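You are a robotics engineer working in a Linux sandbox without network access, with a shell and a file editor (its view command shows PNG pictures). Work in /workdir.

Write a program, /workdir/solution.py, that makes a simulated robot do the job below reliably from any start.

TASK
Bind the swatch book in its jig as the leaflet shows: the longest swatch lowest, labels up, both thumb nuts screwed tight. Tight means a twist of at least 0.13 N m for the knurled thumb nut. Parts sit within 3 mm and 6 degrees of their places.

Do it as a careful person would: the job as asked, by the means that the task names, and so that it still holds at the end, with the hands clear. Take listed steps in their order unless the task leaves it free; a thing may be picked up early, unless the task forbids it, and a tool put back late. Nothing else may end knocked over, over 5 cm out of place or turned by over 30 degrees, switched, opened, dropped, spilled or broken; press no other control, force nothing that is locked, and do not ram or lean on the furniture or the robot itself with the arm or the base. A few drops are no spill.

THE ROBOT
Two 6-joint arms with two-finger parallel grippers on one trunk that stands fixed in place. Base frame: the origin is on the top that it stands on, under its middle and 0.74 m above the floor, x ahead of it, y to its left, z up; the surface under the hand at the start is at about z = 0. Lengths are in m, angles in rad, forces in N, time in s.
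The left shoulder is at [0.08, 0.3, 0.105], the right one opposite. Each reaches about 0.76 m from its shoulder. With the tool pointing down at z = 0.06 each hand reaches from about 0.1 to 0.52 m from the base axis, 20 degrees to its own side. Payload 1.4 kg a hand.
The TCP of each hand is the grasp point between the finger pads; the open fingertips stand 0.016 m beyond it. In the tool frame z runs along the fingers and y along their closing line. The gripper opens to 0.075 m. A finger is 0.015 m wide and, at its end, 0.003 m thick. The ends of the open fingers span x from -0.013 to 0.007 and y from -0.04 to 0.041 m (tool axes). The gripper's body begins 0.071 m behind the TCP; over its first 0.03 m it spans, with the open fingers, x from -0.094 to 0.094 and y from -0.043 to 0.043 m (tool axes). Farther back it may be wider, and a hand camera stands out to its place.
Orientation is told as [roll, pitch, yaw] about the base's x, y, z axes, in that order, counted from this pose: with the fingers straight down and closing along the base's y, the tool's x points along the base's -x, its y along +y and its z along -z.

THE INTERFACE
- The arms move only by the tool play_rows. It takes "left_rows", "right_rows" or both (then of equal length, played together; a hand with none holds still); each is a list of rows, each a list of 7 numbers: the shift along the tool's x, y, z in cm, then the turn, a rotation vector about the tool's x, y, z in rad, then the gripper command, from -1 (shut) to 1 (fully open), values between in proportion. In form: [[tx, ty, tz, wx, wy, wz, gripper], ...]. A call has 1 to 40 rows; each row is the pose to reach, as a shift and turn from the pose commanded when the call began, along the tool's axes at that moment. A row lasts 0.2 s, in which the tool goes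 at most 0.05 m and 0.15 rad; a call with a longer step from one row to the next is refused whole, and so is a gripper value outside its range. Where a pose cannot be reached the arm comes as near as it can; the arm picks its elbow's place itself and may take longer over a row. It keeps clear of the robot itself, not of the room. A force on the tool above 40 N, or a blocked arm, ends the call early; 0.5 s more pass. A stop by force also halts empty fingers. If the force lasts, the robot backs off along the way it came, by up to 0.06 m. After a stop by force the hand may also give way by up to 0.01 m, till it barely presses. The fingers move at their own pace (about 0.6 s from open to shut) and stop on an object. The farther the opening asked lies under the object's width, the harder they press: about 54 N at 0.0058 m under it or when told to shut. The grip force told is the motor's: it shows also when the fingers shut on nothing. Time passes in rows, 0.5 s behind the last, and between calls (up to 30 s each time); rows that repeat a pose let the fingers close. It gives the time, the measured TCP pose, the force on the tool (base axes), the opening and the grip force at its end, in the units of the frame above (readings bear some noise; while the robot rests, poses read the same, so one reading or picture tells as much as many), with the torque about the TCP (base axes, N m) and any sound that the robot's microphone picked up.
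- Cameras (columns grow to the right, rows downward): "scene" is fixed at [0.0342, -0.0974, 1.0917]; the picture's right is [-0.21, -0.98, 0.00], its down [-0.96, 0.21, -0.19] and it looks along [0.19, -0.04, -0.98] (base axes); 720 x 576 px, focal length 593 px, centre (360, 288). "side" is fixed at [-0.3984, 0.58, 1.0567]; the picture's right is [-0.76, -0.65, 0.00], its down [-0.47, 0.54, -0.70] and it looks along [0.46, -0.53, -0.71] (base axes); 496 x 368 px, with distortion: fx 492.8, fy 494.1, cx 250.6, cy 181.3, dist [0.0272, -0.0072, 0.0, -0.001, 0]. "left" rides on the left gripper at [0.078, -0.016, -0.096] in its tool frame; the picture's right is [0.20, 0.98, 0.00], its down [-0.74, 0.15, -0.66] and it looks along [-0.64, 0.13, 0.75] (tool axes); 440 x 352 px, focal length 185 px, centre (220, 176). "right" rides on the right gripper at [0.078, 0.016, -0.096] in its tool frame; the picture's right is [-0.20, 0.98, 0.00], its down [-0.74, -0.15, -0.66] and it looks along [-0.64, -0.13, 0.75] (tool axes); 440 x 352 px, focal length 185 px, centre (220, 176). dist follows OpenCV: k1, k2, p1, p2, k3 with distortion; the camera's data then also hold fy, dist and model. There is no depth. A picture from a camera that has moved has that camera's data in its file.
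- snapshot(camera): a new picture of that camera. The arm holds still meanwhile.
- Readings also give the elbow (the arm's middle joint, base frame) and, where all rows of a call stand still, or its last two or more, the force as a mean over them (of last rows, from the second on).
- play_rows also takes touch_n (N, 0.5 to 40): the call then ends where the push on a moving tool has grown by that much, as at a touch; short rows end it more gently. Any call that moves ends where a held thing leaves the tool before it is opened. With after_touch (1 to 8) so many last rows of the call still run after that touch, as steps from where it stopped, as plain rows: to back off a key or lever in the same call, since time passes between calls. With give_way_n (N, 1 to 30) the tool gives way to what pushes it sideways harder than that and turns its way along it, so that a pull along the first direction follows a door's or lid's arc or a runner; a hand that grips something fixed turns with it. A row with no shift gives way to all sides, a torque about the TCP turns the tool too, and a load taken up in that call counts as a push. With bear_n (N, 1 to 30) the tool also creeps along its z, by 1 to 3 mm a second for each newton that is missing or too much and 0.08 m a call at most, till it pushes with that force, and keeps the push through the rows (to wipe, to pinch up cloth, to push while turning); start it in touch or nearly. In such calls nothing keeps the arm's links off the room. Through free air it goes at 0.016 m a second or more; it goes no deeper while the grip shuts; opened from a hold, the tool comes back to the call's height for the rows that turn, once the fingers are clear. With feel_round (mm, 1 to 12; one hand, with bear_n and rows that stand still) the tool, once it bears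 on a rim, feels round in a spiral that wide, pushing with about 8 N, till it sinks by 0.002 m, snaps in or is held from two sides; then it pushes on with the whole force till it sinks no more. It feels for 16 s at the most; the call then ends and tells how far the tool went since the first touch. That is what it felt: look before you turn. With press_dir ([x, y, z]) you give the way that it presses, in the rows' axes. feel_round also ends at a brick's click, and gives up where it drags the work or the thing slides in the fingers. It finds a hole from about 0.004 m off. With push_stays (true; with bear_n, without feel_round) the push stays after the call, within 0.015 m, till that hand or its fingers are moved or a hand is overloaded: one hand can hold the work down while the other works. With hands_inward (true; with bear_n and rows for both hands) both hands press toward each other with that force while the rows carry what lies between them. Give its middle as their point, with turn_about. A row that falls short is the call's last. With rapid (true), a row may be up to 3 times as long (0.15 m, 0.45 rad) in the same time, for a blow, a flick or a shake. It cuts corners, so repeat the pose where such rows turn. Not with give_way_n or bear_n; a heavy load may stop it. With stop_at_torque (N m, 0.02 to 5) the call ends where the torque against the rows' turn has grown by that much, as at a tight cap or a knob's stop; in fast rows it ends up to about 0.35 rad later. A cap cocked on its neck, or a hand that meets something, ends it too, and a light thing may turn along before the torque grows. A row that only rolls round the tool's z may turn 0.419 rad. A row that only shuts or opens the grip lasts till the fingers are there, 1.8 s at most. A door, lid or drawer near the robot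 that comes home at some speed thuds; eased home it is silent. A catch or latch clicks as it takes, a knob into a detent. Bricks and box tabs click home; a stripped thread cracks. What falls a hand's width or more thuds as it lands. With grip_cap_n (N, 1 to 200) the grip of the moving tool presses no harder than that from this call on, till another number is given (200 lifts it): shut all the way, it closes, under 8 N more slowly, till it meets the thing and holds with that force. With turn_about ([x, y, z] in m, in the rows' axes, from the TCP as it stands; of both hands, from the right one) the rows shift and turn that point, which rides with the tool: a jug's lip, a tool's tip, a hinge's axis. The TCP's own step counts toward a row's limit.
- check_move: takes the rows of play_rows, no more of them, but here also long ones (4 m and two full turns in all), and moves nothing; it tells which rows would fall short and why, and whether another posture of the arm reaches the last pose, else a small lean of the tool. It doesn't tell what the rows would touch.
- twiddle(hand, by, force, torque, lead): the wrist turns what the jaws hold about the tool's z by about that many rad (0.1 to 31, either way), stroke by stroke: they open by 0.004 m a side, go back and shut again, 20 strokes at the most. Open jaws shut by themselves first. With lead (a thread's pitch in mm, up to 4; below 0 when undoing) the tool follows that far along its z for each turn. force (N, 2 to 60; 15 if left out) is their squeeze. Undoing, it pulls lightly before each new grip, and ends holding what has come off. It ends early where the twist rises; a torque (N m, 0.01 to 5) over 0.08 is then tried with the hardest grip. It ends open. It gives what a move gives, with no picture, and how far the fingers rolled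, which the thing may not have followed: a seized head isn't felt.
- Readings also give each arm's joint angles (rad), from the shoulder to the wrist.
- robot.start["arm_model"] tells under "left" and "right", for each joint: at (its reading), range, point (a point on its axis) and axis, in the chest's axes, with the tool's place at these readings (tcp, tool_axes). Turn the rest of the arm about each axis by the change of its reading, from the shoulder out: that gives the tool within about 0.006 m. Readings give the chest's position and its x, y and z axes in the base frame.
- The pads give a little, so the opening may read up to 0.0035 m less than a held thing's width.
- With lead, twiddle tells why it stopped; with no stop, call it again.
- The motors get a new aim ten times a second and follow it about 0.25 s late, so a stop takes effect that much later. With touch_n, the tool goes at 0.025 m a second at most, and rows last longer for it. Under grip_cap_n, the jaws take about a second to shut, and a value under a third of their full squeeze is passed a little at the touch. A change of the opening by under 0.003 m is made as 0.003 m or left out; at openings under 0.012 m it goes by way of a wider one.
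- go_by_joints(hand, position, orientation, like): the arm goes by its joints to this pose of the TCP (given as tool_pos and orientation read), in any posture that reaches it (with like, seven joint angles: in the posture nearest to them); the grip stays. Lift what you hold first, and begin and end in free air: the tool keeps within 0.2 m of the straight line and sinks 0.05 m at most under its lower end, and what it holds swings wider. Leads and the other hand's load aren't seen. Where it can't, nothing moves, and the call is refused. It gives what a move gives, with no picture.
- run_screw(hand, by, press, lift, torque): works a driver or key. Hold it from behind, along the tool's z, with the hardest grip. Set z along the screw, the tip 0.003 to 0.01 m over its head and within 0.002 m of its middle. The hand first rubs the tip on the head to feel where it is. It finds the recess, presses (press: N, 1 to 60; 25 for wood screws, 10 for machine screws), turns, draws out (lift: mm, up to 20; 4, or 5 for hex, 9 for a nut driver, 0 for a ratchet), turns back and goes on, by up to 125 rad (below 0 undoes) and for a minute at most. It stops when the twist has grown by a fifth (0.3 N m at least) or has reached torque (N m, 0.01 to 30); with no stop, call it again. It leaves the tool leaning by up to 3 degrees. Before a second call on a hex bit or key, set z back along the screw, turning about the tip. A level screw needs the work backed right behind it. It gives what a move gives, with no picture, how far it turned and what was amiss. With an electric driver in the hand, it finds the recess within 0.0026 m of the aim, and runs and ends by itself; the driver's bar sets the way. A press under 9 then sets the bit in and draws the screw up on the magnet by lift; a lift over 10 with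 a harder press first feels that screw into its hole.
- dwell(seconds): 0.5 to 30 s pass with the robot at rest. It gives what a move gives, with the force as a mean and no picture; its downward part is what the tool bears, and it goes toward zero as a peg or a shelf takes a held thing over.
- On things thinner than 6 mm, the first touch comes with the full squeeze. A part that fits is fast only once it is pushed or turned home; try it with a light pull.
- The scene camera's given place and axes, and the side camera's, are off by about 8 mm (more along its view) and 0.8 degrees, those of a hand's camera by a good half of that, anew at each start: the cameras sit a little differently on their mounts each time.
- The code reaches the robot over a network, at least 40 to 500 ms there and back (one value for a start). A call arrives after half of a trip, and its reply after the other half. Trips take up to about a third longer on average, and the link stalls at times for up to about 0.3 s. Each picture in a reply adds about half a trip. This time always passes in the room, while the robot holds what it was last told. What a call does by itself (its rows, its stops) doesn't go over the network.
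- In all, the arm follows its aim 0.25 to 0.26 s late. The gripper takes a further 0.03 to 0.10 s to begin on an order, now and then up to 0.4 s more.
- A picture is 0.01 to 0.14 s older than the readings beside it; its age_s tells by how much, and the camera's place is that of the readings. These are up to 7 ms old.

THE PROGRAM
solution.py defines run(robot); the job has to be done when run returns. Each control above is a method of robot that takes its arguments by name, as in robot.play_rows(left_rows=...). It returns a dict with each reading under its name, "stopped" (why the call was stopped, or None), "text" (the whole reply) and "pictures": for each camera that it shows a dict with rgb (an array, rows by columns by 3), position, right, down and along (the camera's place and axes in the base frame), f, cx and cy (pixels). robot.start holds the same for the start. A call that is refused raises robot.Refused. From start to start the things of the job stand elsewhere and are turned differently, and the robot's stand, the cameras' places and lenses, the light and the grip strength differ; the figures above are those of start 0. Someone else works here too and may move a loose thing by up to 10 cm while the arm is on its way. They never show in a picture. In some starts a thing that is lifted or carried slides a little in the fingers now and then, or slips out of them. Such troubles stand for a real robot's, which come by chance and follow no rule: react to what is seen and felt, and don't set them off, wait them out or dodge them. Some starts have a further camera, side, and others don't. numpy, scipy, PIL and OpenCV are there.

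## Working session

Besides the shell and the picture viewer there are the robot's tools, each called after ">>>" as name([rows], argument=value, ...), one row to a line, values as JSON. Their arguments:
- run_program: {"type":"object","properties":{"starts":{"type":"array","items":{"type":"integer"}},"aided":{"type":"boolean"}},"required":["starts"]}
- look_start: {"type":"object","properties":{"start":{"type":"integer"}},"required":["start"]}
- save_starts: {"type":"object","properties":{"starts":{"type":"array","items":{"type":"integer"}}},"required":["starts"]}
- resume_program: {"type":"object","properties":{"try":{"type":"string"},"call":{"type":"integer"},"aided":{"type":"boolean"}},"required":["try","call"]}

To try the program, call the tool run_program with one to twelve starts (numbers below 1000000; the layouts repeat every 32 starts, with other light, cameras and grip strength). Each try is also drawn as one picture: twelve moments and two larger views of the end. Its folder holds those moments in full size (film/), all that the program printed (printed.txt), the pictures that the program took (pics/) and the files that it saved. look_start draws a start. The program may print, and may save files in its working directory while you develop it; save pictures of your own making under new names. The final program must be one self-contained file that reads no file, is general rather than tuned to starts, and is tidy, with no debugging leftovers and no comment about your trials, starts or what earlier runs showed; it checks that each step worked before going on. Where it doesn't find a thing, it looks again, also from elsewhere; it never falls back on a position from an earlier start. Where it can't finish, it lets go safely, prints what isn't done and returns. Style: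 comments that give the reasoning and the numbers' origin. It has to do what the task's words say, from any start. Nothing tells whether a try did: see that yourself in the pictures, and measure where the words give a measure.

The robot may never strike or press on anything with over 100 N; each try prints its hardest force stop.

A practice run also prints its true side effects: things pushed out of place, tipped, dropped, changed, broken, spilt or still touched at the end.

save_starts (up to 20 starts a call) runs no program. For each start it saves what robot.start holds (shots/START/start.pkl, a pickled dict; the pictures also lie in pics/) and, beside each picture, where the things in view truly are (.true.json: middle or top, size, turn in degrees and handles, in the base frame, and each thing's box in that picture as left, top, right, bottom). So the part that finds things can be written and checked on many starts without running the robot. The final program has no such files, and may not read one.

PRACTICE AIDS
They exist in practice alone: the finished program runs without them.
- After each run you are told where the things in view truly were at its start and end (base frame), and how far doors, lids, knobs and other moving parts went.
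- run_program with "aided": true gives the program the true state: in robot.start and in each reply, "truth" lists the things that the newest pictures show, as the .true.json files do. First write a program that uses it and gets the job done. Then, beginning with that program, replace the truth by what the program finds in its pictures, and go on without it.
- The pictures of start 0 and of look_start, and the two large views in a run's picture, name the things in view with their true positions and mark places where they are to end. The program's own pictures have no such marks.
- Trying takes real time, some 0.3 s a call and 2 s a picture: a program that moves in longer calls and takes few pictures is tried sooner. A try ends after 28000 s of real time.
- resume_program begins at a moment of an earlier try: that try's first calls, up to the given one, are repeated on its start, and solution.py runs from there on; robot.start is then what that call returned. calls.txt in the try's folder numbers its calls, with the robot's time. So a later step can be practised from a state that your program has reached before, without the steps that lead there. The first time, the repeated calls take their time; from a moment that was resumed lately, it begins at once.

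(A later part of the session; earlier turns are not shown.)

```bash
cd /workdir && cat src/arm.py
```

```text
# ---------------------------------------------------------------------------------------------- the arms
class Trouble(Exception):
    """A step went wrong in a way that another try may mend."""


SHOULDER = np.eye(6)[1]


def gravity(axes, places, T):
    """Weight's torque on each joint in N m, from rough link masses: it only has to vary as the true one does."""
    middles = np.array([(places[1] + places[2]) / 2, (places[2] + places[3]) / 2, (places[3] + places[4]) / 2,
                        places[4] + 20 * T[:3, 2], places[4] + T[:3, :3] @ [10, 0, 80]])
    carried = np.triu(np.ones((6, 5)), -1) * [1.4, 1.0, 0.45, 0.4, 0.7]
    lever = carried @ middles - carried.sum(1, keepdims=True) * places
    return 9.81e-3 * (axes[:, 1] * lever[:, 0] - axes[:, 0] * lever[:, 1])


class Arm:
    """One arm, moved joint by joint, with what is known of its friction and of the errors in its readings."""

    JITTER = np.array([0.5, 0.5, 0.6, 0.7, 0.8, 1.2]) * 1e-3

    def __init__(self, robot, belief, name):
        self.robot, self.belief, self.name = robot, belief, name
        self.side = 1 if name == 'left' else -1
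        self.names = self.errors, self.jitter, self.mount = [name + what for what in (' arm', ' jitter', ' camera')]
        # Six errors of the arm's foot, then for each joint its zero, its give under load and half its backlash.
        belief.restart(self.errors, np.r_[np.zeros(18), np.full(6, -0.002)], np.r_[
            5, 5, 5, 0.007, 0.007, 0.001, 0.02, 0.02, 0.02, 0.03, 0.03, 0.06,
            1e-5, 0.001, 0.002, 0.01, 0.01, 0.01, np.full(6, 0.0015)])
        belief.restart(self.jitter, np.zeros(6), self.JITTER)
        belief.restart(self.mount, nominal_mount(self.side), sigmas(4.5, 4.5, 0.006, 0.006))
        # How far each joint's aim has to lead it, downwards and upwards, before friction lets it move.
        self.band = np.outer((-1, 1), (0.009, 0.017, 0.015, 0.02, 0.02, 0.018))
        self.kick = np.full((2, 6), 0.03)
        self.lean, self.greys, self.grip = np.zeros(6), [], 1.0
        self.q, self.aim, self.held, self.parked = None, None, None, False
        self.read(robot.start)

    def read(self, reply):
        # The joints read to 0.5 mrad, the tool's pose to 0.1 mm and 0.9 mrad: least squares takes the best of both.
        r, side = reply[self.name + '_joint angles'], self.side
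        q = np.array([-side * r[0], r[1], r[3] - pi / 2, r[4], side * (r[5] - pi / 2), -side * r[6]])
        turn = Rotation.from_euler('xyz', reply[self.name + '_orientation']).as_matrix()
        axes, places, T = chain(side, q)
        scale = 1 / sigmas(0.1, 0.1, 0.0009, 0.0009)
        J = np.c_[np.cross(axes, T[:3, 3] - places), axes] * scale
        off = difference(pose(turn @ DOWN, 1e3 * np.array(reply[self.name + '_tool_pos'])), T) * scale
        q = q + np.linalg.solve(J @ J.T + np.eye(6) / 0.0005 ** 2, J @ off)
        if self.q is not None:
            self.lean = self.lean_at(q)
            step = np.abs(q - self.q)
            keep = np.exp(-step.max() / 0.15 - step / 0.05)
            self.belief.mean[self.jitter] = self.belief[self.jitter] * keep
            self.belief.loosen(self.jitter, self.JITTER * np.sqrt(1 - keep ** 2), keep)
        self.q, self.reply, self.opening = q, reply, 1e3 * reply[self.name + '_opening']

    def backlash(self):
        return np.clip(-self.belief[self.errors][18:], 0.001, 0.006)

    def lean_at(self, q):
        """On which flank of its backlash each joint lies (-1 to 1) after a move to q."""
        return np.clip(self.lean + (q - self.q) / self.backlash(), -1, 1)

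    def tool(self, q=None, lean=None):
        """Where the tool truly is at these joint readings."""
        q = self.q if q is None else q
        lean = self.lean if lean is None else lean
        errors = self.belief[self.errors]
        give = errors[12:18] * gravity(*chain(self.side, q))
        T = forward(self.side, q + errors[6:12] + give + errors[18:] * lean + self.belief[self.jitter])
        foot = flat(60, 300 * self.side, 0)
        return moved(foot, errors[:6]) @ inv(foot) @ T

    def camera(self):
        return self.tool() @ self.belief[self.mount]

    def solve(self, T, rounds=3):
        """The joint readings at which the tool is truly at T, or None."""
        ideal = inverse(self.side, T)
        if ideal is None:
            return None
        q = ideal - self.belief[self.errors][6:12]
        for _ in range(rounds):
            now = inverse(self.side, self.tool(q))
            if now is None:
                return None
            q = q + ideal - now
        return q

    def sunk(self, q, depth):
        """q with the shoulder alone turned so that the fingertips go down by depth."""
        for _ in range(4):
            _, places, T = chain(self.side, q)
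            lever = (apply(T, [0, 0, 15]) - places[1])[:2] @ [cos(q[0]), sin(q[0])]
            q = q + SHOULDER * depth / 4 / max(lever, 60)
        return q

    def doubt(self, q):
        """Standard deviation of the tool's height at q."""
        return self.belief.spread(lambda: self.tool(q), [self.errors])[1][2, 2] ** 0.5

    def unsure(self):
        """Three standard deviations of the wrist's zeros: a pose planned now may need that much more range."""
        return 3 * np.sqrt(np.diag(self.belief.P)[self.belief.place[self.errors][9:11]].max())

    def play(self, aims, **options):
        """Plays aims for the joints as rows."""
        for first in range(0, len(aims), 40):
            some = [np.clip(aim, LOW + 0.005, HIGH - 0.005) for aim in aims[first:first + 40]]
            steps = [inv(forward(self.side, self.aim)) @ forward(self.side, aim) for aim in some]
            rows = [[*(D[:3, 3] / 10).tolist(), *rotvec(D[:3, :3]).tolist(), self.grip] for D in steps]
            try:
                reply = self.robot.play_rows(**{self.name + '_rows': rows}, **options)
            except self.robot.Refused as refusal:
                raise Trouble(f'the {self.name} arm refused a move: {refusal}') from None
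            self.read(reply)
            self.aim = some[-1]
            if reply['stopped'] or 'out of reach' in reply['text']:
                self.anchor()
                raise Trouble(f'the {self.name} arm was stopped: {reply["stopped"] or "out of reach"}')

    def anchor(self):
        """Rows count from the commanded pose, which no reading tells: a move by joints to a known pose fixes it."""
        self.aim = self.q
        T = forward(self.side, self.q)
        with suppress(self.robot.Refused):
            self.read(self.robot.go_by_joints(
                hand=self.name, position=(T[:3, 3] / 1e3).tolist(), like=list(self.reply[self.name + '_joint angles']),
                orientation=Rotation.from_matrix(T[:3, :3] @ DOWN).as_euler('xyz').tolist()))

    def go(self, q, pace=1.0, touching=False, middle=None):
        """Moves all joints evenly to the readings q, or in a bow through the readings middle.

        Each aim leads by the joint's friction, so that the joint gets there."""
        before = self.q
        way = np.sign(q - before) * (np.abs(q - before) > 0.001)
        lead = np.select([way < 0, way > 0], self.band, self.band.mean(0))
        first, last = before + 0.8 * lead + 0.2 * self.band.mean(0), np.where(way, q, before) + lead
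        bow = 0 if middle is None else middle - (before + q) / 2
        self.play(self.ramp(self.aim, first, 1.5) + self.ramp(first, last, pace, bow) + [last])
        note('   go', (q - before) * 1e3, 'miss', (self.q - q) * 1e3, 'lead', lead * 1e3, level=2)  # dev
        if not touching:
            lag, came = self.aim - self.q, (self.q - before) * way > 0.0015
            for joint in np.flatnonzero(way):
                end = int(way[joint] > 0)
                self.band[end, joint] += (0.7 if came[joint] else 1.0) * (lag[joint] - self.band[end, joint])
            self.band = np.clip(self.band, [[-0.045], [0.002]], [[-0.002], [0.045]])

    def follow(self, path):
        """Plays a path of readings, a row each. Each aim leads in the way that its joint is going just then."""
        lead = self.band.mean(0) + np.diff(self.band, axis=0) / 2 * np.tanh(np.gradient(path, axis=0) / 0.0005)
        self.play(self.ramp(self.aim, path[0] + lead[0], 1.5) + list((path + lead)[1:]))

    def nudge(self, step):
        """Turns joints by a few mrad. Under a steady aim they stick and then jump by 7 to 10 mrad, but a kick of one
        row from the middle of the friction band moves them by 0.45 of what it has beyond a threshold."""
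        before, way, end = self.q, np.sign(step), ((step > 0).astype(int), np.arange(6))
        rest = before + self.band.mean(0)
        self.play([rest, rest + way * (self.kick[end] + np.abs(step) / 0.45), rest])
        short = np.abs(step) - (self.q - before) * way
        note('   nudge', step[3:] * 1e3, 'came', (self.q - before) * 1e3, 'kick', self.kick[end][3:] * 1e3, level=2)  # dev
        self.kick[end] = np.clip(self.kick[end] + np.abs(way) * np.clip(1.4 * short, -0.008, 0.008), 0.01, 0.06)

    def ramp(self, a, b, pace, bow=0):
        """Aims from a to b that start and end softly; at pace 1.5 the fastest row is just inside 50 mm and 0.15 rad."""
        poses = [forward(self.side, q) for q in np.linspace(a, b, 9)]
        steps = np.array([difference(A, B) for A, B in zip(poses, poses[1:])])
        size = 8 * max(np.linalg.norm(steps[:, :3], axis=1).max() / 30, np.linalg.norm(steps[:, 3:], axis=1).max() / 0.09)
        count = int(size * pi / 2 / pace) + 1
        shares = (1 - np.cos(pi * np.arange(1, count + 1) / count)) / 2
        return [a + (b - a) * share + 4 * bow * share * (1 - share) for share in shares]

    def open(self, width):
        self.grip = float(np.clip(width / 37.5 - 1, -1, 1))
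        self.play([self.aim] * 2)

    def shut(self, force):
        self.grip = -1.0
        self.play([self.aim] * 4, grip_cap_n=force)

    def polar(self, bearing, radius, z, pitch):
        q = inverse(self.side, pose(rot_y(pitch) @ DOWN, (60 + radius, 300 * self.side, z)))
        return np.r_[bearing, q[1:]]

    def tucked(self, bearing):
        """Drawn in over its foot, the arm can swing round inside the table's edges and above all that lies on it."""
        return self.polar(bearing, 190, 160, -0.1)

    def view(self):
        """A new picture from the hand, with the fingers and the gripper's body marked as hidden."""
        view = View(self.robot.snapshot(camera=self.name)['pictures'][self.name], self.greys)
        T = inv(self.belief[self.mount])
        for hull in Fingers(self.opening).both(Fingers.HULL):
            view.hide(T, hull)
        view.hidden[int(view.pixel(apply(T, [7, 0, -58]))[1]):] = 1
        keep_view(view)  # dev
        return view

    def find_fingers(self):
        """The fingers' outline tells where the camera sits on the hand."""
        view = View(self.robot.snapshot(camera=self.name)['pictures'][self.name], self.greys)
        fingers = Fingers(self.opening)

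        def predict():
            return inv(self.belief[self.mount])

        T, S = self.belief.spread(predict, [self.mount])
        points, ways, _ = fingers.outline()
        X = apply(T, points)
        tangent = view.pixel(X + 0.1 * ways @ T[:3, :3].T) - view.pixel(X)
        normal = 2.5 * tangent[:, ::-1] * [-1, 1] / np.linalg.norm(tangent, axis=1, keepdims=True)
        shifts = np.mgrid[-14:15:1.4, -14:15:1.4, -16:17:2.0].reshape(3, -1).T
        uv = view.pixel(X + shifts[:, None])
        dark = view.likeness([(-0.9, 0, 0)], 0.4)
        shift = shifts[np.abs((lookup(dark, uv + normal) - lookup(dark, uv - normal)).sum(1)).argmax()]
        fit = Fit(view, fingers, moved(T, np.r_[shift, 0, 0, 0]), T, S)
        keep_view(view); note('fingers', self.name, fit.agree)  # dev
        return fit.agree > 0.7 and self.belief.learn(predict, [self.mount], fit)
```

```bash
cd /workdir && cat src/room.py src/eyes.py
```

```text
# ---------------------------------------------------------------------------------------------- the room
FINGER = np.array([[6.6, 0, 15.8], [6.6, 3, 14.4], [0, 1.5, 14.7], [-6.1, 0, 13.6], [-6.1, 3, 13.6], [-13, 2, 6],
                   [7, 5, 4], [-4, 5, 4], [-22, 3, -4], [7, 7.5, -12], [-45, 3, -30], [7, 21, -46], [8, 25, -54]])
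BODY = np.vstack([at_height(grid(np.linspace(-94, 94, 9), (-43, -21, 0, 21, 43)), -71),
                  at_height(grid((-94, 0, 94), (-43, 43)), -101), at_height(grid((60, 100), (-38, 38)), -120)])
# The robot refuses poses in which the gripper nears its own body. These balls (x, y, z, radius; left hand, camera
# first) give the same limit as its check_move does, to about 6 mm.
BALLS = np.array([[79, -19, -84, 21], [82, -16, -115, 24], [-11, 45, -63, 31], [-3, -48, -57, 26], [-89, -45, -81, 18],
                  [-101, 56, -128, 24], [-7, 38, -6, 22], [4, -37, 29, 17], [-44, 0, -166, 40]], float)


def gripper_points(opening):
    return np.vstack(Fingers(opening).both(FINGER) + [BODY])


def segment_distance(points, a, b):
    along = np.clip((points - a) @ (b - a) / ((b - a) @ (b - a)), 0, 1)
    return np.linalg.norm(points - a - along[:, None] * (b - a), axis=1)


def robot_hulls(arms):
    """The robot as convex bodies: the pole's foot, and each arm's foot plate, links and gripper."""
    ball = 34 * np.vstack([np.eye(3), -np.eye(3), np.mgrid[-1:2:2, -1:2:2, -1:2:2].reshape(3, -1).T / 3 ** 0.5])
    hulls = [np.vstack([at_height(circle_rim(0, 0, 55, 12), 0), ball + [0, 0, 120]])]
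    for arm in arms:
        places = chain(arm.side, arm.q)[1]
        joints = [places[0] * [1, 1, 0], *places[1:5]]
        hulls += [at_height(grid((-42, 42), (-104, 104)), 0) + joints[0], apply(arm.tool(), gripper_points(arm.opening))]
        hulls += [np.vstack([a + ball, b + ball]) for a, b in zip(joints, joints[1:])]
    return hulls


class Room:
    """Keeps an arm and its load off the leaflet, the wall that it leans on, the camera's pole and the robot."""

    def __init__(self, belief):
        self.belief = belief

    def gap(self, arm, q, shape):
        """The least distance to those things at the readings q, and the height of the shape's lowest point."""
        _, places, read = chain(arm.side, q)
        T = arm.tool(q)
        points = apply(T, shape)
        links = np.vstack([np.linspace(places[2], places[3], 4), places[4], places[4] + 60 * T[:3, 2]])
        both, radius = np.vstack([points, links]), np.r_[np.zeros(len(points)), np.full(len(links), 40.0)]
        sheet = self.belief[JIG.name] @ self.belief[LEAFLET.name]
        _, across, over = apply(inv(sheet), both).T
        wall = 190 - apply(inv(flat(*sheet[:3, 3], yaw_of(sheet))), both)[:, 0]
        foot = places[0] * [1, 1, 0]
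        gaps = [np.minimum(np.maximum(over, np.abs(across) - LEAFLET.half), wall) - radius,
                np.hypot(*both[:, :2].T) - radius - 45, segment_distance(points, places[1], places[2]) - 30]
        gaps += [segment_distance(points * [1, side, 1], foot, places[0]) - 45 for side in (1, -1)]
        # The aims that the robot checks lead the readings by some 8 mm.
        balls, sizes = apply(read, BALLS[:, :3] * [1, arm.side, 1]), BALLS[:, 3] + 8
        gaps += [distance - sizes for distance in (
            segment_distance(balls, foot, foot + [0, 0, 64]) - 41, segment_distance(balls, places[1], places[2]) - 21,
            np.linalg.norm(balls - places[1], axis=1) - 38, segment_distance(balls * [1, -1, 1], foot, places[0]) - 80,
            np.hypot(*balls[:, :2].T) - 55)]
        return min(map(np.min, gaps)), points[:, 2].min()

    def allows(self, arm, q, shape, spare=0.06):
        return margin(q) > spare and self.gap(arm, q, shape)[0] > 8

    def lifted(self, arm, q, shape, floor):
        """q raised till the shape is above the floor: straight up while the wrist allows it, then by the shoulder."""
        for _ in range(30):
            short = floor - self.gap(arm, q, shape)[1]
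            if short < 0.5:
                break
            higher = inverse(arm.side, raised(forward(arm.side, q), min(short, 12)))
            q = higher if margin(higher) > min(margin(q), 0.08) - 1e-3 else arm.sunk(q, -min(short + 1, 12))
        return q

    def route(self, arm, a, b, shape, floor):
        """Readings to pass on the way from a to b."""
        least = min(12, self.gap(arm, a, shape)[0] - 2, self.gap(arm, b, shape)[0] - 2)

        def free(*stops):
            for p, q in zip(stops, stops[1:]):
                for r in np.linspace(p, q, 3 + int(np.abs((q - p) * [3, 3, 3, 2, 2, 1]).max() / 0.12)):
                    gap, height = self.gap(arm, r, shape)
                    if gap < least or height < floor - 3:
                        return False
            return True

        if free(a, b):
            return [b]
        rng = np.random.default_rng(0)
        for tries in range(400):
            wide = min(tries / 60, 1)
            vias = [a + (b - a) * np.clip(share + wide * rng.normal(0, 0.5, 6), 0, 1) for share in ([0.5], [0.2, 0.8])[tries % 2]]
            vias = [q - SHOULDER * rng.uniform(0.05, 0.2 + 0.3 * wide) + wide * rng.normal(0, 0.15, 6) for q in vias]
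            if min(map(margin, vias)) > 0.05 and free(a, *vias, b):
                return vias + [b]
        raise Trouble('no free way for the arm')


class Table:
    """What the scene picture shows of the table top, on a grid of 4 mm."""

    XS, YS = np.arange(0, 720, 4.0), np.arange(-720, 720, 4.0)

    def __init__(self, view, camera):
        uv = view.pixel(apply(inv(camera), at_height(grid(self.XS, self.YS), 0)))
        tints = lookup(view.tints, uv).reshape(len(self.XS), len(self.YS), 3)
        window = np.ones((3, 3), np.uint8)
        even = (cv2.dilate(tints, window) - cv2.erode(tints, window)).max(2) < 0.14
        grey = (np.abs(tints - [-0.05, 0, 0]) < [0.4, 0.07, 0.09]).all(2)
        bare = np.pad(even & grey & view.shows(uv).reshape(even.shape), 1)
        distance = 4 * cv2.distanceTransform(bare.astype(np.uint8), cv2.DIST_L2, 5)[1:-1, 1:-1]
        # Only the largest patch is the table: a small one may be the top of something grey.
        _, patches = cv2.connectedComponents((distance > 6).astype(np.uint8))
        self.distance = distance * (patches == np.bincount(patches[patches > 0], minlength=2).argmax())
        self.coloured = (np.abs(tints - [-0.1, 0, 0]) > [0.6, 0.1, 0.14]).any(2).astype(np.float32)

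    def at(self, image, points):
        return lookup(image, (points[..., 1::-1] - [self.YS[0], self.XS[0]]) / 4)


# ---------------------------------------------------------------------------------------------- what is where
def find_near(view, part, T, S, slack, least=0.45):
    """Fits a part that is believed at T (camera frame, covariance S) but may be off by slack along its own axes."""
    own = np.kron(np.eye(2), T[:3, :3])
    wide = 1.5 * S + own @ np.diag(slack ** 2) @ own.T
    rng = np.random.default_rng(0)
    draws = rng.multivariate_normal(np.zeros(6), wide, 1500) * np.linspace(0, 1.4, 1500)[:, None] ** 0.5
    poses = np.tile(T, (len(draws), 1, 1))
    poses[:, :3, :3] = Rotation.from_rotvec(draws[:, 3:]).as_matrix() @ T[:3, :3]
    poses[:, :3, 3] += draws[:, :3]
    spread = np.minimum(np.sqrt(np.diag(own.T @ wide @ own)), sigmas(5, 4, 0.07, 0.07))
    scores, poses = climb(view, part, poses[np.argsort(-score(view, part, poses, 5.0))[:6]], spread)
    fits = [Fit(view, part, start, T, wide) for start in (T, poses[0])]
    fit = max(fits, key=lambda fit: fit.agree)
    if fit.agree:
        fit.score = score(view, part, fit.T[None], 2.5)[0]
        note('  find', part.name, 'score', scores[0], fit.score, 'agree', fits[0].agree, fits[1].agree, 'off', own.T @ difference(fit.T, T) * [1, 1, 1, 100, 100, 100])  # dev
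    # Shadows and like colours can take an edge away; the part is still there if its colours and marks fit well.
    return fit if fit.agree > 0.3 and fit.score > (least if fit.agree > 0.5 else 0.6) else None


def count_near(T, places):
    """How many of the places lie within 25 mm of T."""
    return sum(np.linalg.norm(T[:2, 3] - at) < 25 for at in places)


class World:
    """Where the parts are: lying about, in a hand or in the book."""

    def __init__(self, belief):
        self.belief = belief
        self.lying, self.bound, self.misses, self.rest = [], [], [], None
        # Parts that may lie on others, the uppermost last. The white swatch has no slot on the rests.
        self.strays = [SWATCHES[-1]]

    def level(self, count=None):
        """Height of the book's top, or of its first parts, over the board's underside."""
        return sum(part.thick for part in self.bound[:count] if part not in NUTS)

    def post(self, nut):
        """The post that the nut is on, or the next free one."""
        nuts = [part for part in self.bound if part in NUTS]
        return HOLES[nuts.index(nut) if nut in nuts else len(nuts)]

    def hide_nuts(self, view, book):
        for nut in NUTS:
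            if nut in self.bound:
                view.hide(book @ flat(*self.post(nut), self.level()), nut.corners(POST_TOP - self.level() + nut.thick), 1)

    def miss(self, part):
        self.misses.append((part, self.belief[part.name][:2, 3]))
        self.lose(part)

    def lose(self, part):
        if part in self.lying:
            self.lying.remove(part)
        self.strays = [other for other in self.strays if other is not part] + [part]

    def where(self, name):
        """The book's and the leaflet's poses are kept in the jig's frame, so that they follow when that is corrected."""
        return self.belief[JIG.name] @ self.belief[name] if name in ('book', LEAFLET.name) else self.belief[name]

    def in_scene(self, name):
        return inv(self.belief['scene']) @ self.where(name)

    def refine(self, view, part):
        T, S = self.belief.spread(lambda: self.in_scene(part.name), ['scene', part.name])
        fit = Fit(view, part, T, T, S, (2, 1.5, 1.5))
        if fit.agree > 0.4:
            self.belief.learn(lambda: self.in_scene(part.name), ['scene', part.name], fit)

    def find_jig(self, view):
        # The task puts the scene camera's errors at 8 mm, more along its view, and 0.8 degrees.
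        self.belief.restart('scene', view.T, sigmas(10, 14, 0.016, 0.016))
        found = search(view, view.T, JIG, 0)
        if not found or found[0][0] < 0.55:
            return False
        T = found[0][1]
        T = flat(*T[:2, 3], 0, (yaw_of(T) + pi / 2) % pi - pi / 2)
        self.belief.restart(JIG.name, T, sigmas(40, 0.2, 0.001, 0.3))
        self.refine(view, JIG)
        self.belief.restart('book', BOOK_IN_JIG, np.zeros(6))
        # The leaflet stands behind the jig, and its pose is kept in the jig's frame.
        starts = [self.in_scene(JIG.name) @ flat(x, y, 6, yaw) @ pose(rot_y(-Leaflet.LEAN))
                  for x, y in grid(range(150, 230, 15), range(-60, 61, 20)) for yaw in (-0.08, 0, 0.08)]
        sheet = climb(view, LEAFLET, np.array(starts), np.array([6, 6, 6, 0.03, 0, 0.03]), tries=20)[1][0]
        self.belief.restart(LEAFLET.name, inv(self.in_scene(JIG.name)) @ sheet, np.zeros(6))
        note('jig', found[0][0], self.belief[JIG.name][:3, 3], yaw_of(T), 'leaflet', self.belief[LEAFLET.name][:3, 3])  # dev
        return True

    def find_in_scene(self, view, part, on_others, least_shown):
        """Searches the whole table. What is known is left out, unless the part may have fallen on it."""
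        shown, camera = view.hidden.copy(), self.belief['scene']
        # Bright metal looks like many things, so the strip is first sought on the rest that it shares with the header.
        beside_header = part is STRIP and not on_others
        if beside_header and self.rest is None:
            return
        view.hide(self.in_scene(LEAFLET.name), LEAFLET.corners())
        self.hide_nuts(view, self.in_scene('book'))
        for other in self.lying:
            if not on_others or np.linalg.norm(np.subtract(other.colours[0], part.colours[0])) < 0.35:
                view.hide(self.in_scene(other.name), other.corners(POST_TOP if other is BOARD else None), 1)
        if self.bound and not on_others:
            view.hide(self.in_scene('book'), BOARD.corners(POST_TOP), 1)
        # Each guess has a height, and how unsure that and the tilt are.
        if part in self.strays:
            guesses = [(0 if part in NUTS else 8, 8, 0.12)]
        else:
            guesses = [(0 if part in NUTS or part is BOARD else REST_TOP, 0.3, 0.003)]
        if self.bound and on_others:
            guesses.append((JIG_TOP + (self.level() + POST_TOP) / 2, 20, 0.2))
        found = []
        for guess, around in zip(guesses, (self.rest if beside_header else None, self.where('book')[:3, 3])):
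            for fits, T in search(view, camera, part, guess[0], around, 110):
                on_book = len(guesses) > 1 and BOARD.covers(self.where('book'), apply(T, at_height(part.face, 0)), 0).mean() > 0.3
                if on_book == (guess is not guesses[0]):
                    # A place where the hand has already looked in vain counts for less.
                    fits -= 0.1 * count_near(T, [at for missed, at in self.misses if missed is part])
                    found.append((fits, T, guess))
        fits, T, (z, height, tilt) = max(found, key=lambda entry: entry[0], default=(0, np.eye(4), guesses[0]))
        view.hidden = shown
        in_sight = view.shows(view.pixel(apply(inv(camera) @ T, at_height(part.rim, 0)))).mean()
        note('scene', part.name, fits, T[:3, 3], yaw_of(T), 'in sight', in_sight)  # dev
        if fits > 0.58 and in_sight >= least_shown:
            if part.name not in self.belief.mean:
                # Should the part get lost, what merely looks like it now must not be taken for it then.
                places = []
                for other, U, _ in found:
                    if other > 0.55 and not count_near(U, places) and not part.covers(T, apply(U, at_height(part.face, 0)), 0).any():
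                        places.append(U[:2, 3])
                self.misses += [(part, at) for at in places]
                self.rest = T[:2, 3] if part is HEADER else self.rest
            yaw = yaw_of(T)
            if not part.two_ended:
                # The header and the strip keep the way round that they had on their rest.
                was = yaw_of(self.belief.mean.get(part.name, self.belief[JIG.name]))
                yaw = was + (yaw - was + pi / 2) % pi - pi / 2
            self.belief.restart(part.name, flat(*T[:2, 3], z, yaw), sigmas(40, height, tilt * part.spin, 0.3 * part.spin))
            self.refine(view, part)
            self.lying.append(part)

    def overlap(self, a, b, room):
        A, B = self.belief[a.name], self.belief[b.name]
        return b.covers(B, apply(A, at_height(a.rim, 0)), room).any() or a.covers(A, apply(B, at_height(b.rim, 0)), room).any()

    def lies_on(self, part):
        """A stray part that has to go before this one can be lifted or, for the jig, before it can be used."""
        later = self.strays[self.strays.index(part) + 1:] if part in self.strays else self.strays
        return next((other for other in later[::-1] if other in self.lying and self.overlap(other, part, 3)), None)

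    def in_the_way(self, part, points):
        """A lying part that these points of the gripper would meet."""
        for other in self.lying:
            if other is not part:
                T = self.belief[other.name]
                heights = apply(inv(T), points)[:, 2]
                if (other.covers(T, points, 2) & (heights < other.thick - 2)).any():
                    return other
                if other is BOARD and (POSTS.covers(T, points, 12) & (heights < POST_TOP + 6)).any():
                    return other
        return None

    def from_hand(self, arm, name):
        return (lambda: inv(arm.camera()) @ self.where(name)), arm.names + [name] + [JIG.name] * (name == 'book')

    def hide_strays(self, arm, view, part):
        for other in self.strays:
            if other is not part and other in self.lying:
                view.hide(inv(arm.camera()) @ self.belief[other.name], other.corners())

    def see_lying(self, arm, part):
        view = arm.view()
        predict, names = self.from_hand(arm, part.name)
        slack = sigmas(7, 1, 0.001, 0.001) if part in NUTS else sigmas(7, 2, 0.02, 0.08)
        fit = find_near(view, part, *self.belief.spread(predict, names), slack)
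        if not fit:
            self.miss(part)
            raise Trouble(f'the {part.name} is not where it was')
        if not self.belief.learn(predict, names, fit):
            note('  moved', self.belief.surprise)  # dev
            self.belief.restart(part.name, arm.camera() @ fit.T, sigmas(20, 8, 0.1 * part.spin, 0.3 * part.spin))
            self.belief.learn(predict, names, fit)

    def see_held(self, arm, view):
        """Measures how the part sits in the fingers, where it may have slid or swung."""
        def predict():
            return inv(self.belief[arm.mount]) @ self.belief['held']

        part, names = arm.held, [arm.mount, 'held']
        self.belief.loosen('held', [0.12, 0.03, 0.08, 0.0005, 0.003, 0.0005])
        slack = np.array([3, 0.3, 2, 0.006, 0.06, 0.006])
        fit = find_near(view, part, *self.belief.spread(predict, names), slack)
        fit = fit or find_near(view, part, *self.belief.spread(predict, names), 4 * slack)
        if fit and fit.agree > 0.5 and not self.belief.learn(predict, names, fit, 16):
            note('  slid', self.belief.surprise)  # dev
            self.belief.loosen('held', slack)
            self.belief.learn(predict, names, fit, np.inf)
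        note('  held', self.belief['held'][:3, 3], rotvec(self.belief['held'][:3, :3] @ DOWN) * 100, self.belief.surprise)  # dev
        for hull in part.hulls():
            view.hide(predict(), hull, 3)
        return fit is not None

    def see_book(self, arm, view):
        """Places the hand against the jig, and the posts in the jig."""
        predict, names = self.from_hand(arm, 'book')
        self.hide_nuts(view, predict())
        shown = view.hidden.copy()
        self.hide_strays(arm, view, JIG)
        if self.bound:
            for hull in BOARD.hulls():
                view.hide(predict(), hull, 2)
            for count, part in enumerate(self.bound[1:len(STACK) + 1], 1):
                view.hide(predict() @ flat(0, 0, self.level(count)), part.corners(), 3)
        jig = self.from_hand(arm, JIG.name)
        # A held part leaves too little of the jig in sight for a search, but its long sides still place the hand.
        fit = find_near(view, JIG, *self.belief.spread(*jig), sigmas(1, 1, 0.005, 0.005), 0 if arm.held else 0.45)
        seen = bool(fit) and fit.agree > 0.5 and self.belief.learn(*jig, fit)
        note('  jig', seen, self.belief.surprise)  # dev
        view.hidden = shown
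        if self.bound and not arm.held:
            T, S = self.belief.spread(predict, names)
            shape = Posts(self.level())
            fit = Fit(view, shape, T, T, S + np.diag(sigmas(0.5, 0.3, 0.002, 0.01) ** 2), (3, 2, 1.5))
            if fit.agree > 0.5:
                self.belief.learn(predict, names, fit)
            if fit.agree: note('  posts', fit.agree, self.belief.surprise, difference(self.belief['book'], BOOK_IN_JIG) * [1, 1, 1, 100, 100, 100])  # dev
        return seen

    def see_in_place(self, arm, view, part, height):
        """The height in the book at which the part is seen, near the given one; None if it is not in its place."""
        T, S = self.belief.spread(*self.from_hand(arm, 'book'))
        T = T @ flat(*(self.post(part) if part in NUTS else (0, 0)), height)
        fit = find_near(view, part, T, S, sigmas(1, 2.5, 0.01, 0.001) if part in NUTS else sigmas(1.5, 2, 0.03, 0.03))
        off = difference(inv(T) @ fit.T, np.eye(4)) if fit else np.full(6, 99.0)
        note('  in place', part.name, height, 'off', off * [1, 1, 1, 100, 100, 100])  # dev
        # A board that has missed the jig's seat lies on a fence or the pin, 6 mm higher. A card can only be on both
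        # posts or far off, but a dark one's far end is hard to tell from the dark one under it.
        limits = sigmas(3.5, 2.5, 0.035, 0.035) if part is BOARD else sigmas(5, 9, 0.1, 0.08)
        return height + off[2] if (np.abs(off) < limits).all() else None
```

```bash
cd /workdir && sed -n 1,330p src/job.py
```

```text
# ---------------------------------------------------------------------------------------------- the job
CARRY_GRIP = 25
# The fingers slip on the knurl at about 0.009 N m for each newton of grip, so the grip limits the twist: the light one
# can't force a thread that has started badly, and the firm one gives 0.3 N m, twice what the task asks.
LIGHT_GRIP, FIRM_GRIP, TIGHT = 12, 35, 0.13
# The thread's pitch, and how far the post's tip enters a nut before the thread takes.
PITCH, LEAD_IN = 1.0, 2.0
PARKED = 2.35
# Holes and jig leave 1.1 mm of play, so tries 1.4 mm apart miss no place. Lengthwise the camera errs most.
PECKS = [(0, 0), (1.4, 0), (-1.4, 0), (0.7, 1.2), (-0.7, -1.2), (-0.7, 1.2), (0.7, -1.2), (2.7, 0), (-2.7, 0)]


def grasps(part):
    """Poses of the tool in the part's frame, each with a cost: upright and between the holes is best."""
    for turn in np.arange(12) * pi / 6 if part in NUTS else (0, pi):
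        for pitch in np.radians((0, -10, 10, -20, 20, -30, 30, -42)):
            R = rot_z(turn) @ rot_y(pitch) @ DOWN
            pad, lowest = R @ [0, 0, 12], (FINGER @ R.T)[:, 2].min()
            for rank, x in enumerate(part.grips):
                yield pose(R, (x - pad[0], -pad[1], -part.reach_below - lowest)), 4 * pitch ** 2 + 0.25 * rank


UPRIGHT = next(grasps(NUTS[0]))[0]


def turn_of(tool):
    return yaw_of(tool @ pose(DOWN))


def strain(q):
    """A cost that grows as a joint nears the end of its range."""
    return 4 * max(0.25 - margin(q), 0)


def opening_for(part):
    return min(2 * part.half + 15, 75)


def holds(arm, part):
    # The pads give by up to 3.5 mm.
    return -4 < arm.opening - 2 * part.half < 2


class Job:
    def __init__(self, robot):
        self.robot, self.belief = robot, Belief()
        self.arms = [Arm(robot, self.belief, name) for name in ('left', 'right')]
        self.room, self.world, self.table = Room(self.belief), World(self.belief), None
        self.greys, self.failed, self.sweeps, self.tight = [], [], {}, []
        self.rehearsed, self.origin, self.fallen, self.free_twist = (None, None), None, None, 0.12

    # ------------------------------------------------------------------------------------------ getting about
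    def shape(self, arm, part=None, in_hand=None):
        """Points on the gripper and on what it holds, in the tool's frame."""
        if part is None and arm.held:
            part, in_hand = arm.held, self.belief['held']
        if part is None:
            return gripper_points(arm.opening)
        return np.vstack([gripper_points(opening_for(part)), apply(in_hand, at_height(part.rim[::4], 0))])

    def reach(self, arm, T):
        q = arm.solve(T)
        if margin(q) < 0.02:
            raise Trouble(f'the {arm.name} arm cannot take up the pose')
        return q

    def travel(self, arm, q):
        """Takes the arm over everything to a place above q; the other arm goes out of the way first."""
        for other in self.arms:
            if other is not arm:
                self.park(other)
        if arm.parked:
            arm.parked = False
            arm.go(arm.tucked(arm.q[0]), 1.5)
            arm.go(self.tucked_near(arm, q), 1.5)
        shape = self.shape(arm)
        # The posts are the tallest thing within reach, till a nut sits on one.
        floor = JIG_TOP + POST_TOP + 6 + NUTS[0].thick * (STRIP in self.world.bound) + min(2.5 * arm.doubt(q), 30)
        start, end = (self.room.lifted(arm, at, shape, floor) for at in (arm.q, q))
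        if np.abs(start - arm.q).max() > 0.01:
            arm.go(self.room.lifted(arm, arm.q, shape, self.room.gap(arm, arm.q, shape)[1] + 12), 0.5, True)
            arm.go(start)
        for stop in self.room.route(arm, start, end, shape, floor):
            arm.go(stop, 1.0 if arm.held else 1.4)

    @staticmethod
    def tucked_near(arm, q):
        # Further inwards than 0.6 rad the tucked wrist would come near the camera's pole.
        return arm.tucked(arm.side * max(arm.side * q[0], -0.6))

    def park(self, arm, bearing=PARKED):
        """Swings the arm aside, out of the scene camera's view and the other arm's way."""
        if arm.parked == bearing:
            return
        if arm.parked or JIG.name not in self.belief.mean:
            arm.go(arm.tucked(arm.q[0]), 1.5)
        else:
            self.travel(arm, self.tucked_near(arm, arm.q))
        arm.parked = True
        arm.go(arm.tucked(arm.side * bearing), 1.5)
        if bearing == PARKED:
            arm.go(arm.polar(arm.side * bearing, 380, 160, -0.2), 1.5)
        arm.parked = bearing

    def survey(self, needed):
        """Finds the parts whose places are unknown. The arms hide some of the table, so they shift for more looks."""
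        world = self.world
        for bearing, least_shown in ((PARKED, 0.75), (1.5, 0.6), (0.3, 0.0)):
            for arm in self.arms:
                self.park(arm, bearing)
            view = View(self.robot.snapshot(camera='scene')['pictures']['scene'], self.greys)
            if JIG.name not in self.belief.mean and not world.find_jig(view):
                continue
            for hull in robot_hulls(self.arms):
                view.hide(inv(self.belief['scene']), hull)
            for part in SEARCH_ORDER:
                if part not in world.lying + world.bound:
                    world.find_in_scene(view, part, part.name in self.belief.mean, least_shown)
            if needed not in world.lying and needed.name not in self.belief.mean and bearing != PARKED:
                world.lose(needed)
                world.find_in_scene(view, needed, True, least_shown)
            if bearing == PARKED or self.table is None:
                self.table = Table(view, self.belief['scene'])
            if needed in world.lying:
                return
        raise Trouble(f'the {needed.name} is nowhere to be seen')

    # ------------------------------------------------------------------------------------------ planning
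    def book(self):
        return self.world.where('book')

    def sweep(self, arm, nut):
        """The first and the last turn of the widest clockwise stroke that the hand can make about the nut's post."""
        if (arm, nut) not in self.sweeps:
            turns = np.arange(64) * -pi / 32
            qs = [arm.solve(self.book() @ flat(*self.world.post(nut), POST_TOP - 3, turn) @ UPRIGHT, 1) for turn in turns]
            free = [self.room.allows(arm, q, gripper_points(40), 0.07) for q in qs]
            runs = [(next(n for n in range(64) if not free[(k + n) % 64]), turns[k]) for k in range(64)]
            count, first = max(runs)
            self.sweeps[arm, nut] = first, first - max(count - 1, 0) * pi / 32
        return self.sweeps[arm, nut]

    def binding(self, arm, part, G):
        """The cost of binding the part from the grasp G, and its pose over the book; None if it can't be done."""
        if part in NUTS:
            first, last = self.sweep(arm, part)
            if G[2, 2] > -cos(0.08) or first - last < 0.7:
                return None
            return 0.4 * (4.2 - first + last), flat(*self.world.post(part), POST_TOP, first - turn_of(G))
        # The domed pin begins to guide the board a little above the fences.
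        place = flat(0, 0, FENCE + 1.2 if part is BOARD else POST_TOP)
        qs = [arm.solve(self.book() @ T @ G, 1) for T in (place, flat(0, 0, self.world.level()))]
        if all(self.room.allows(arm, q, self.shape(arm, part, inv(G))) for q in qs):
            return max(map(strain, qs)), place
        return None

    def pickings(self, part):
        """The ways to pick the part up, best first: cost, arm, grasp, whether it can go straight on, an obstacle."""
        options, lies, fingers = [], self.belief[part.name], gripper_points(opening_for(part))
        for arm in self.arms:
            for G, cost in grasps(part):
                q = arm.solve(lies @ G, 1)
                if not self.room.allows(arm, q, fingers, 0.06 + 0.4 * min(arm.unsure(), 0.15)):
                    continue
                points = apply(lies @ G, fingers)
                obstacle = self.world.in_the_way(part, points)
                binding = self.binding(arm, part, G)
                cost += strain(q) + (cost + binding[0] if binding else 3) + 20 * bool(obstacle) + 0.1 * bool(arm.parked)
                # Beside a part on the table the fingertips may land on the jig or a rest.
                low = points[points[:, 2] < REST_TOP - 3]
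                cost += 3 * self.table.at(self.table.coloured, low).mean() if len(low) else 0
                for other, r, before in self.failed:
                    cost += 1.5 * (other is arm) * np.exp(-(np.abs(q - r).max() / 0.3) ** 2)
                    cost += 1.5 * np.exp(-(min(np.linalg.norm(points[0] - tip) for tip in before) / 10) ** 2)
                options.append((cost, arm, G, bool(binding), obstacle))
        return sorted(options, key=lambda option: option[0])

    def free_spot(self, arm, part, G):
        """A bare place on the table to lay the part down, from which one of the arms can then bind it."""
        ends = [(2 * cost + binding[0], other, H) for other in self.arms for H, cost in grasps(part)
                if (binding := self.binding(other, part, H))]
        ends = sorted(ends, key=lambda end: end[0])[:24]
        outline = at_height(np.vstack([part.rim[::2, :2], part.face]), 0)
        middles, options = grid(np.arange(60, 520, 20), np.arange(-560, 561, 20)), []
        known = [(other, self.belief[other.name]) for other in self.world.lying + [JIG] if other is not part]
        for yaw in np.arange(24) * pi / 12:
            points = (outline @ rot_z(yaw).T)[None] + at_height(middles, 0)[:, None]
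            room = self.table.at(self.table.distance, points).min(1)
            for other, T in known:
                room[other.covers(T, points.reshape(-1, 3), 14).reshape(len(middles), -1).any(1)] = 0
            for middle, free in zip(middles[room > 12], room[room > 12]):
                T = flat(*middle, 0, yaw)
                q = arm.solve(T @ G, 0)
                if margin(q) > 0.08:
                    cost = strain(q) + 8 / free + np.linalg.norm(middle - self.book()[:2, 3]) / 600
                    onward = [(end + strain(r), other, r) for end, other, H in ends if margin(r := other.solve(T @ H, 0)) > 0.08]
                    options += [(cost + end, T, q, other, r) for end, other, r in onward]
        for _, T, q, other, r in sorted(options, key=lambda option: option[0])[:3000]:
            if self.room.allows(arm, q, self.shape(arm, part, inv(G))) and self.room.allows(other, r, gripper_points(75), 0.13):
                return T
        return None

    # ------------------------------------------------------------------------------------------ fine moves
    def approach(self, arm, goal, frame, guides, gaps, look, tolerance):
        """Brings a frame that rides with the tool to gaps[-1] above its goal, so that the shoulder alone lands it there.

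        The big joints stick and then jump by millimetres. So the wrist takes out the last error, and the landing
        is left to one joint while friction holds the other five."""
        def miss(q):
            lean = np.where(SHOULDER, 1, arm.lean)
            for _ in range(3):
                off = apply(inv(goal()) @ arm.tool(q, lean) @ frame(), guides) - guides
                q = arm.sunk(q, off[:, 2].mean())
            return off[:, :2].ravel()

        def step_to(gap):
            arm.go(arm.sunk(self.reach(arm, goal() @ inv(frame())), -gap), 0.6)

        for gap in gaps:
            step_to(gap)
            look()
        for _ in range(3):
            moved_by = np.abs(miss(arm.q)).max()
            for _ in range(10):
                error, height = miss(arm.q), self.height(arm, goal(), frame())
                note('  trim', error, 'h', height)  # dev
                if height < gaps[-1] - 4.5:
                    self.sink(arm, goal(), frame(), -gaps[-1])
                    continue
                if np.abs(error).max() < tolerance:
                    break
                slope = np.array([miss(arm.q + 0.01 * way) - error for way in np.eye(6)[3:]]).T / 0.01
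                step = np.linalg.solve(slope.T @ slope + 20 * np.eye(3), -slope.T @ error)
                if np.abs(step[:2]).max() > 0.025 or height > 2 * gaps[-1]:
                    step_to(gaps[-1])
                    continue
                wanted = np.abs(step) * np.abs(slope).max(0) > 0.45 * tolerance
                step += arm.backlash()[3:] * (np.sign(step) - arm.lean[3:])
                arm.nudge(np.r_[0, 0, 0, wanted * np.clip(step, -0.016, 0.016)])
            if moved_by < max(tolerance, 1.2):
                break
            look()

    @staticmethod
    def height(arm, goal, frame):
        return (inv(goal) @ arm.tool() @ frame)[2, 3]

    def sink(self, arm, goal, frame, depth):
        """Lowers the frame by the shoulder to depth under its goal; tells how far it fell short. The arm gives
        about 0.6 N a millimetre, so meeting something on the way is gentle."""
        arm.go(arm.sunk(arm.q, self.height(arm, goal, frame) + depth), 0.3, True)
        return self.height(arm, goal, frame) + depth

    def straight(self, arm, T, pace):
        """Moves the tool along a straight line."""
        now = arm.tool()
        arm.go(self.reach(arm, T), pace, True, self.reach(arm, moved(now, difference(T, now) / 2)))

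    # ------------------------------------------------------------------------------------------ handling
    def pick(self, arm, part, G):
        pad = flat(*(G @ [0, 0, 12, 1])[:2], 0)
        frame = inv(G) @ pad

        def goal():
            return self.belief[part.name] @ pad

        def look():
            self.world.see_lying(arm, part)

        # Till this way of picking has worked, it counts as one that failed.
        T = self.belief[part.name] @ G
        self.failed.append((arm, self.reach(arm, T), apply(T, [tip[0] for tip in Fingers(opening_for(part)).both(FINGER)])))
        self.travel(arm, self.failed[-1][1])
        arm.open(opening_for(part))
        look()
        guides = np.zeros((1, 3)) if part in NUTS else at_height(HOLES, 0)
        self.approach(arm, goal, lambda: frame, guides, (part.thick + 28, part.thick + 8), look, 1.2)
        short = self.sink(arm, goal(), frame, 0)
        if short > 1:
            short = self.sink(arm, goal(), frame, short) - short
        note('  down, short', short)  # dev
        if short > 3.5:
            raise Trouble(f'the fingers meet something beside the {part.name}')
        arm.shut(CARRY_GRIP)
        note('  shut', arm.opening, arm.reply[arm.name + '_grasp_force'])  # dev
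        if not holds(arm, part):
            arm.open(opening_for(part))
            raise Trouble(f'the fingers missed the {part.name}')
        # The fingers centre the part and turn it square to them, but they leave its tilt as it is.
        held = inv(arm.tool()) @ self.belief[part.name]
        turn = rotvec(held[:3, :3] @ G[:3, :3])
        held = pose(rot(turn - held[:3, 2] * (held[:3, 2] @ turn)) @ G[:3, :3].T, held[:3, 3] * [1, 0, 1])
        self.belief.restart('held', held, np.array([0.8, 0.4, 0.8, 0.008, 0.02, 0.01 * part.spin]))
        arm.held, self.origin = part, self.belief[part.name]
        self.world.lying.remove(part)
        self.look_at_held(arm)

    def look_at_held(self, arm):
        view = arm.view()
        if not self.world.see_held(arm, view):
            raise Trouble(f'the {arm.held.name} is not to be seen in the fingers')
        return view

    def let_go(self, arm):
        """Eases the arm first, so that it does not spring when the part is free."""
        part, arm.held = arm.held, None
        self.fallen = part
        self.world.lose(part)
        arm.go(arm.q, 1.0, True)
        arm.open(opening_for(part))

    def lay_down(self, arm, spot):
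        part = arm.held
        self.travel(arm, self.reach(arm, spot @ inv(self.belief['held'])))
        self.world.see_held(arm, arm.view())
        held = self.belief['held']
        q = self.reach(arm, spot @ inv(held))
        gap = 6 + min(2.5 * arm.doubt(q), 15)
        arm.go(arm.sunk(q, -gap), 0.6)
        for depth in np.arange(4 - gap, gap + 8, 4):
            if self.sink(arm, spot, held, depth) > 3.5:
                break
        T = arm.tool() @ held
        note('  laid', T[:3, 3], 'depth', depth)  # dev
        self.let_go(arm)
        self.belief.restart(part.name, pose(spot[:3, :3], (*T[:2, 3], spot[2, 3])), sigmas(5, 0.5, 0.005 * part.spin, 0.05 * part.spin))
        self.world.lying.append(part)
        self.fallen = None
```

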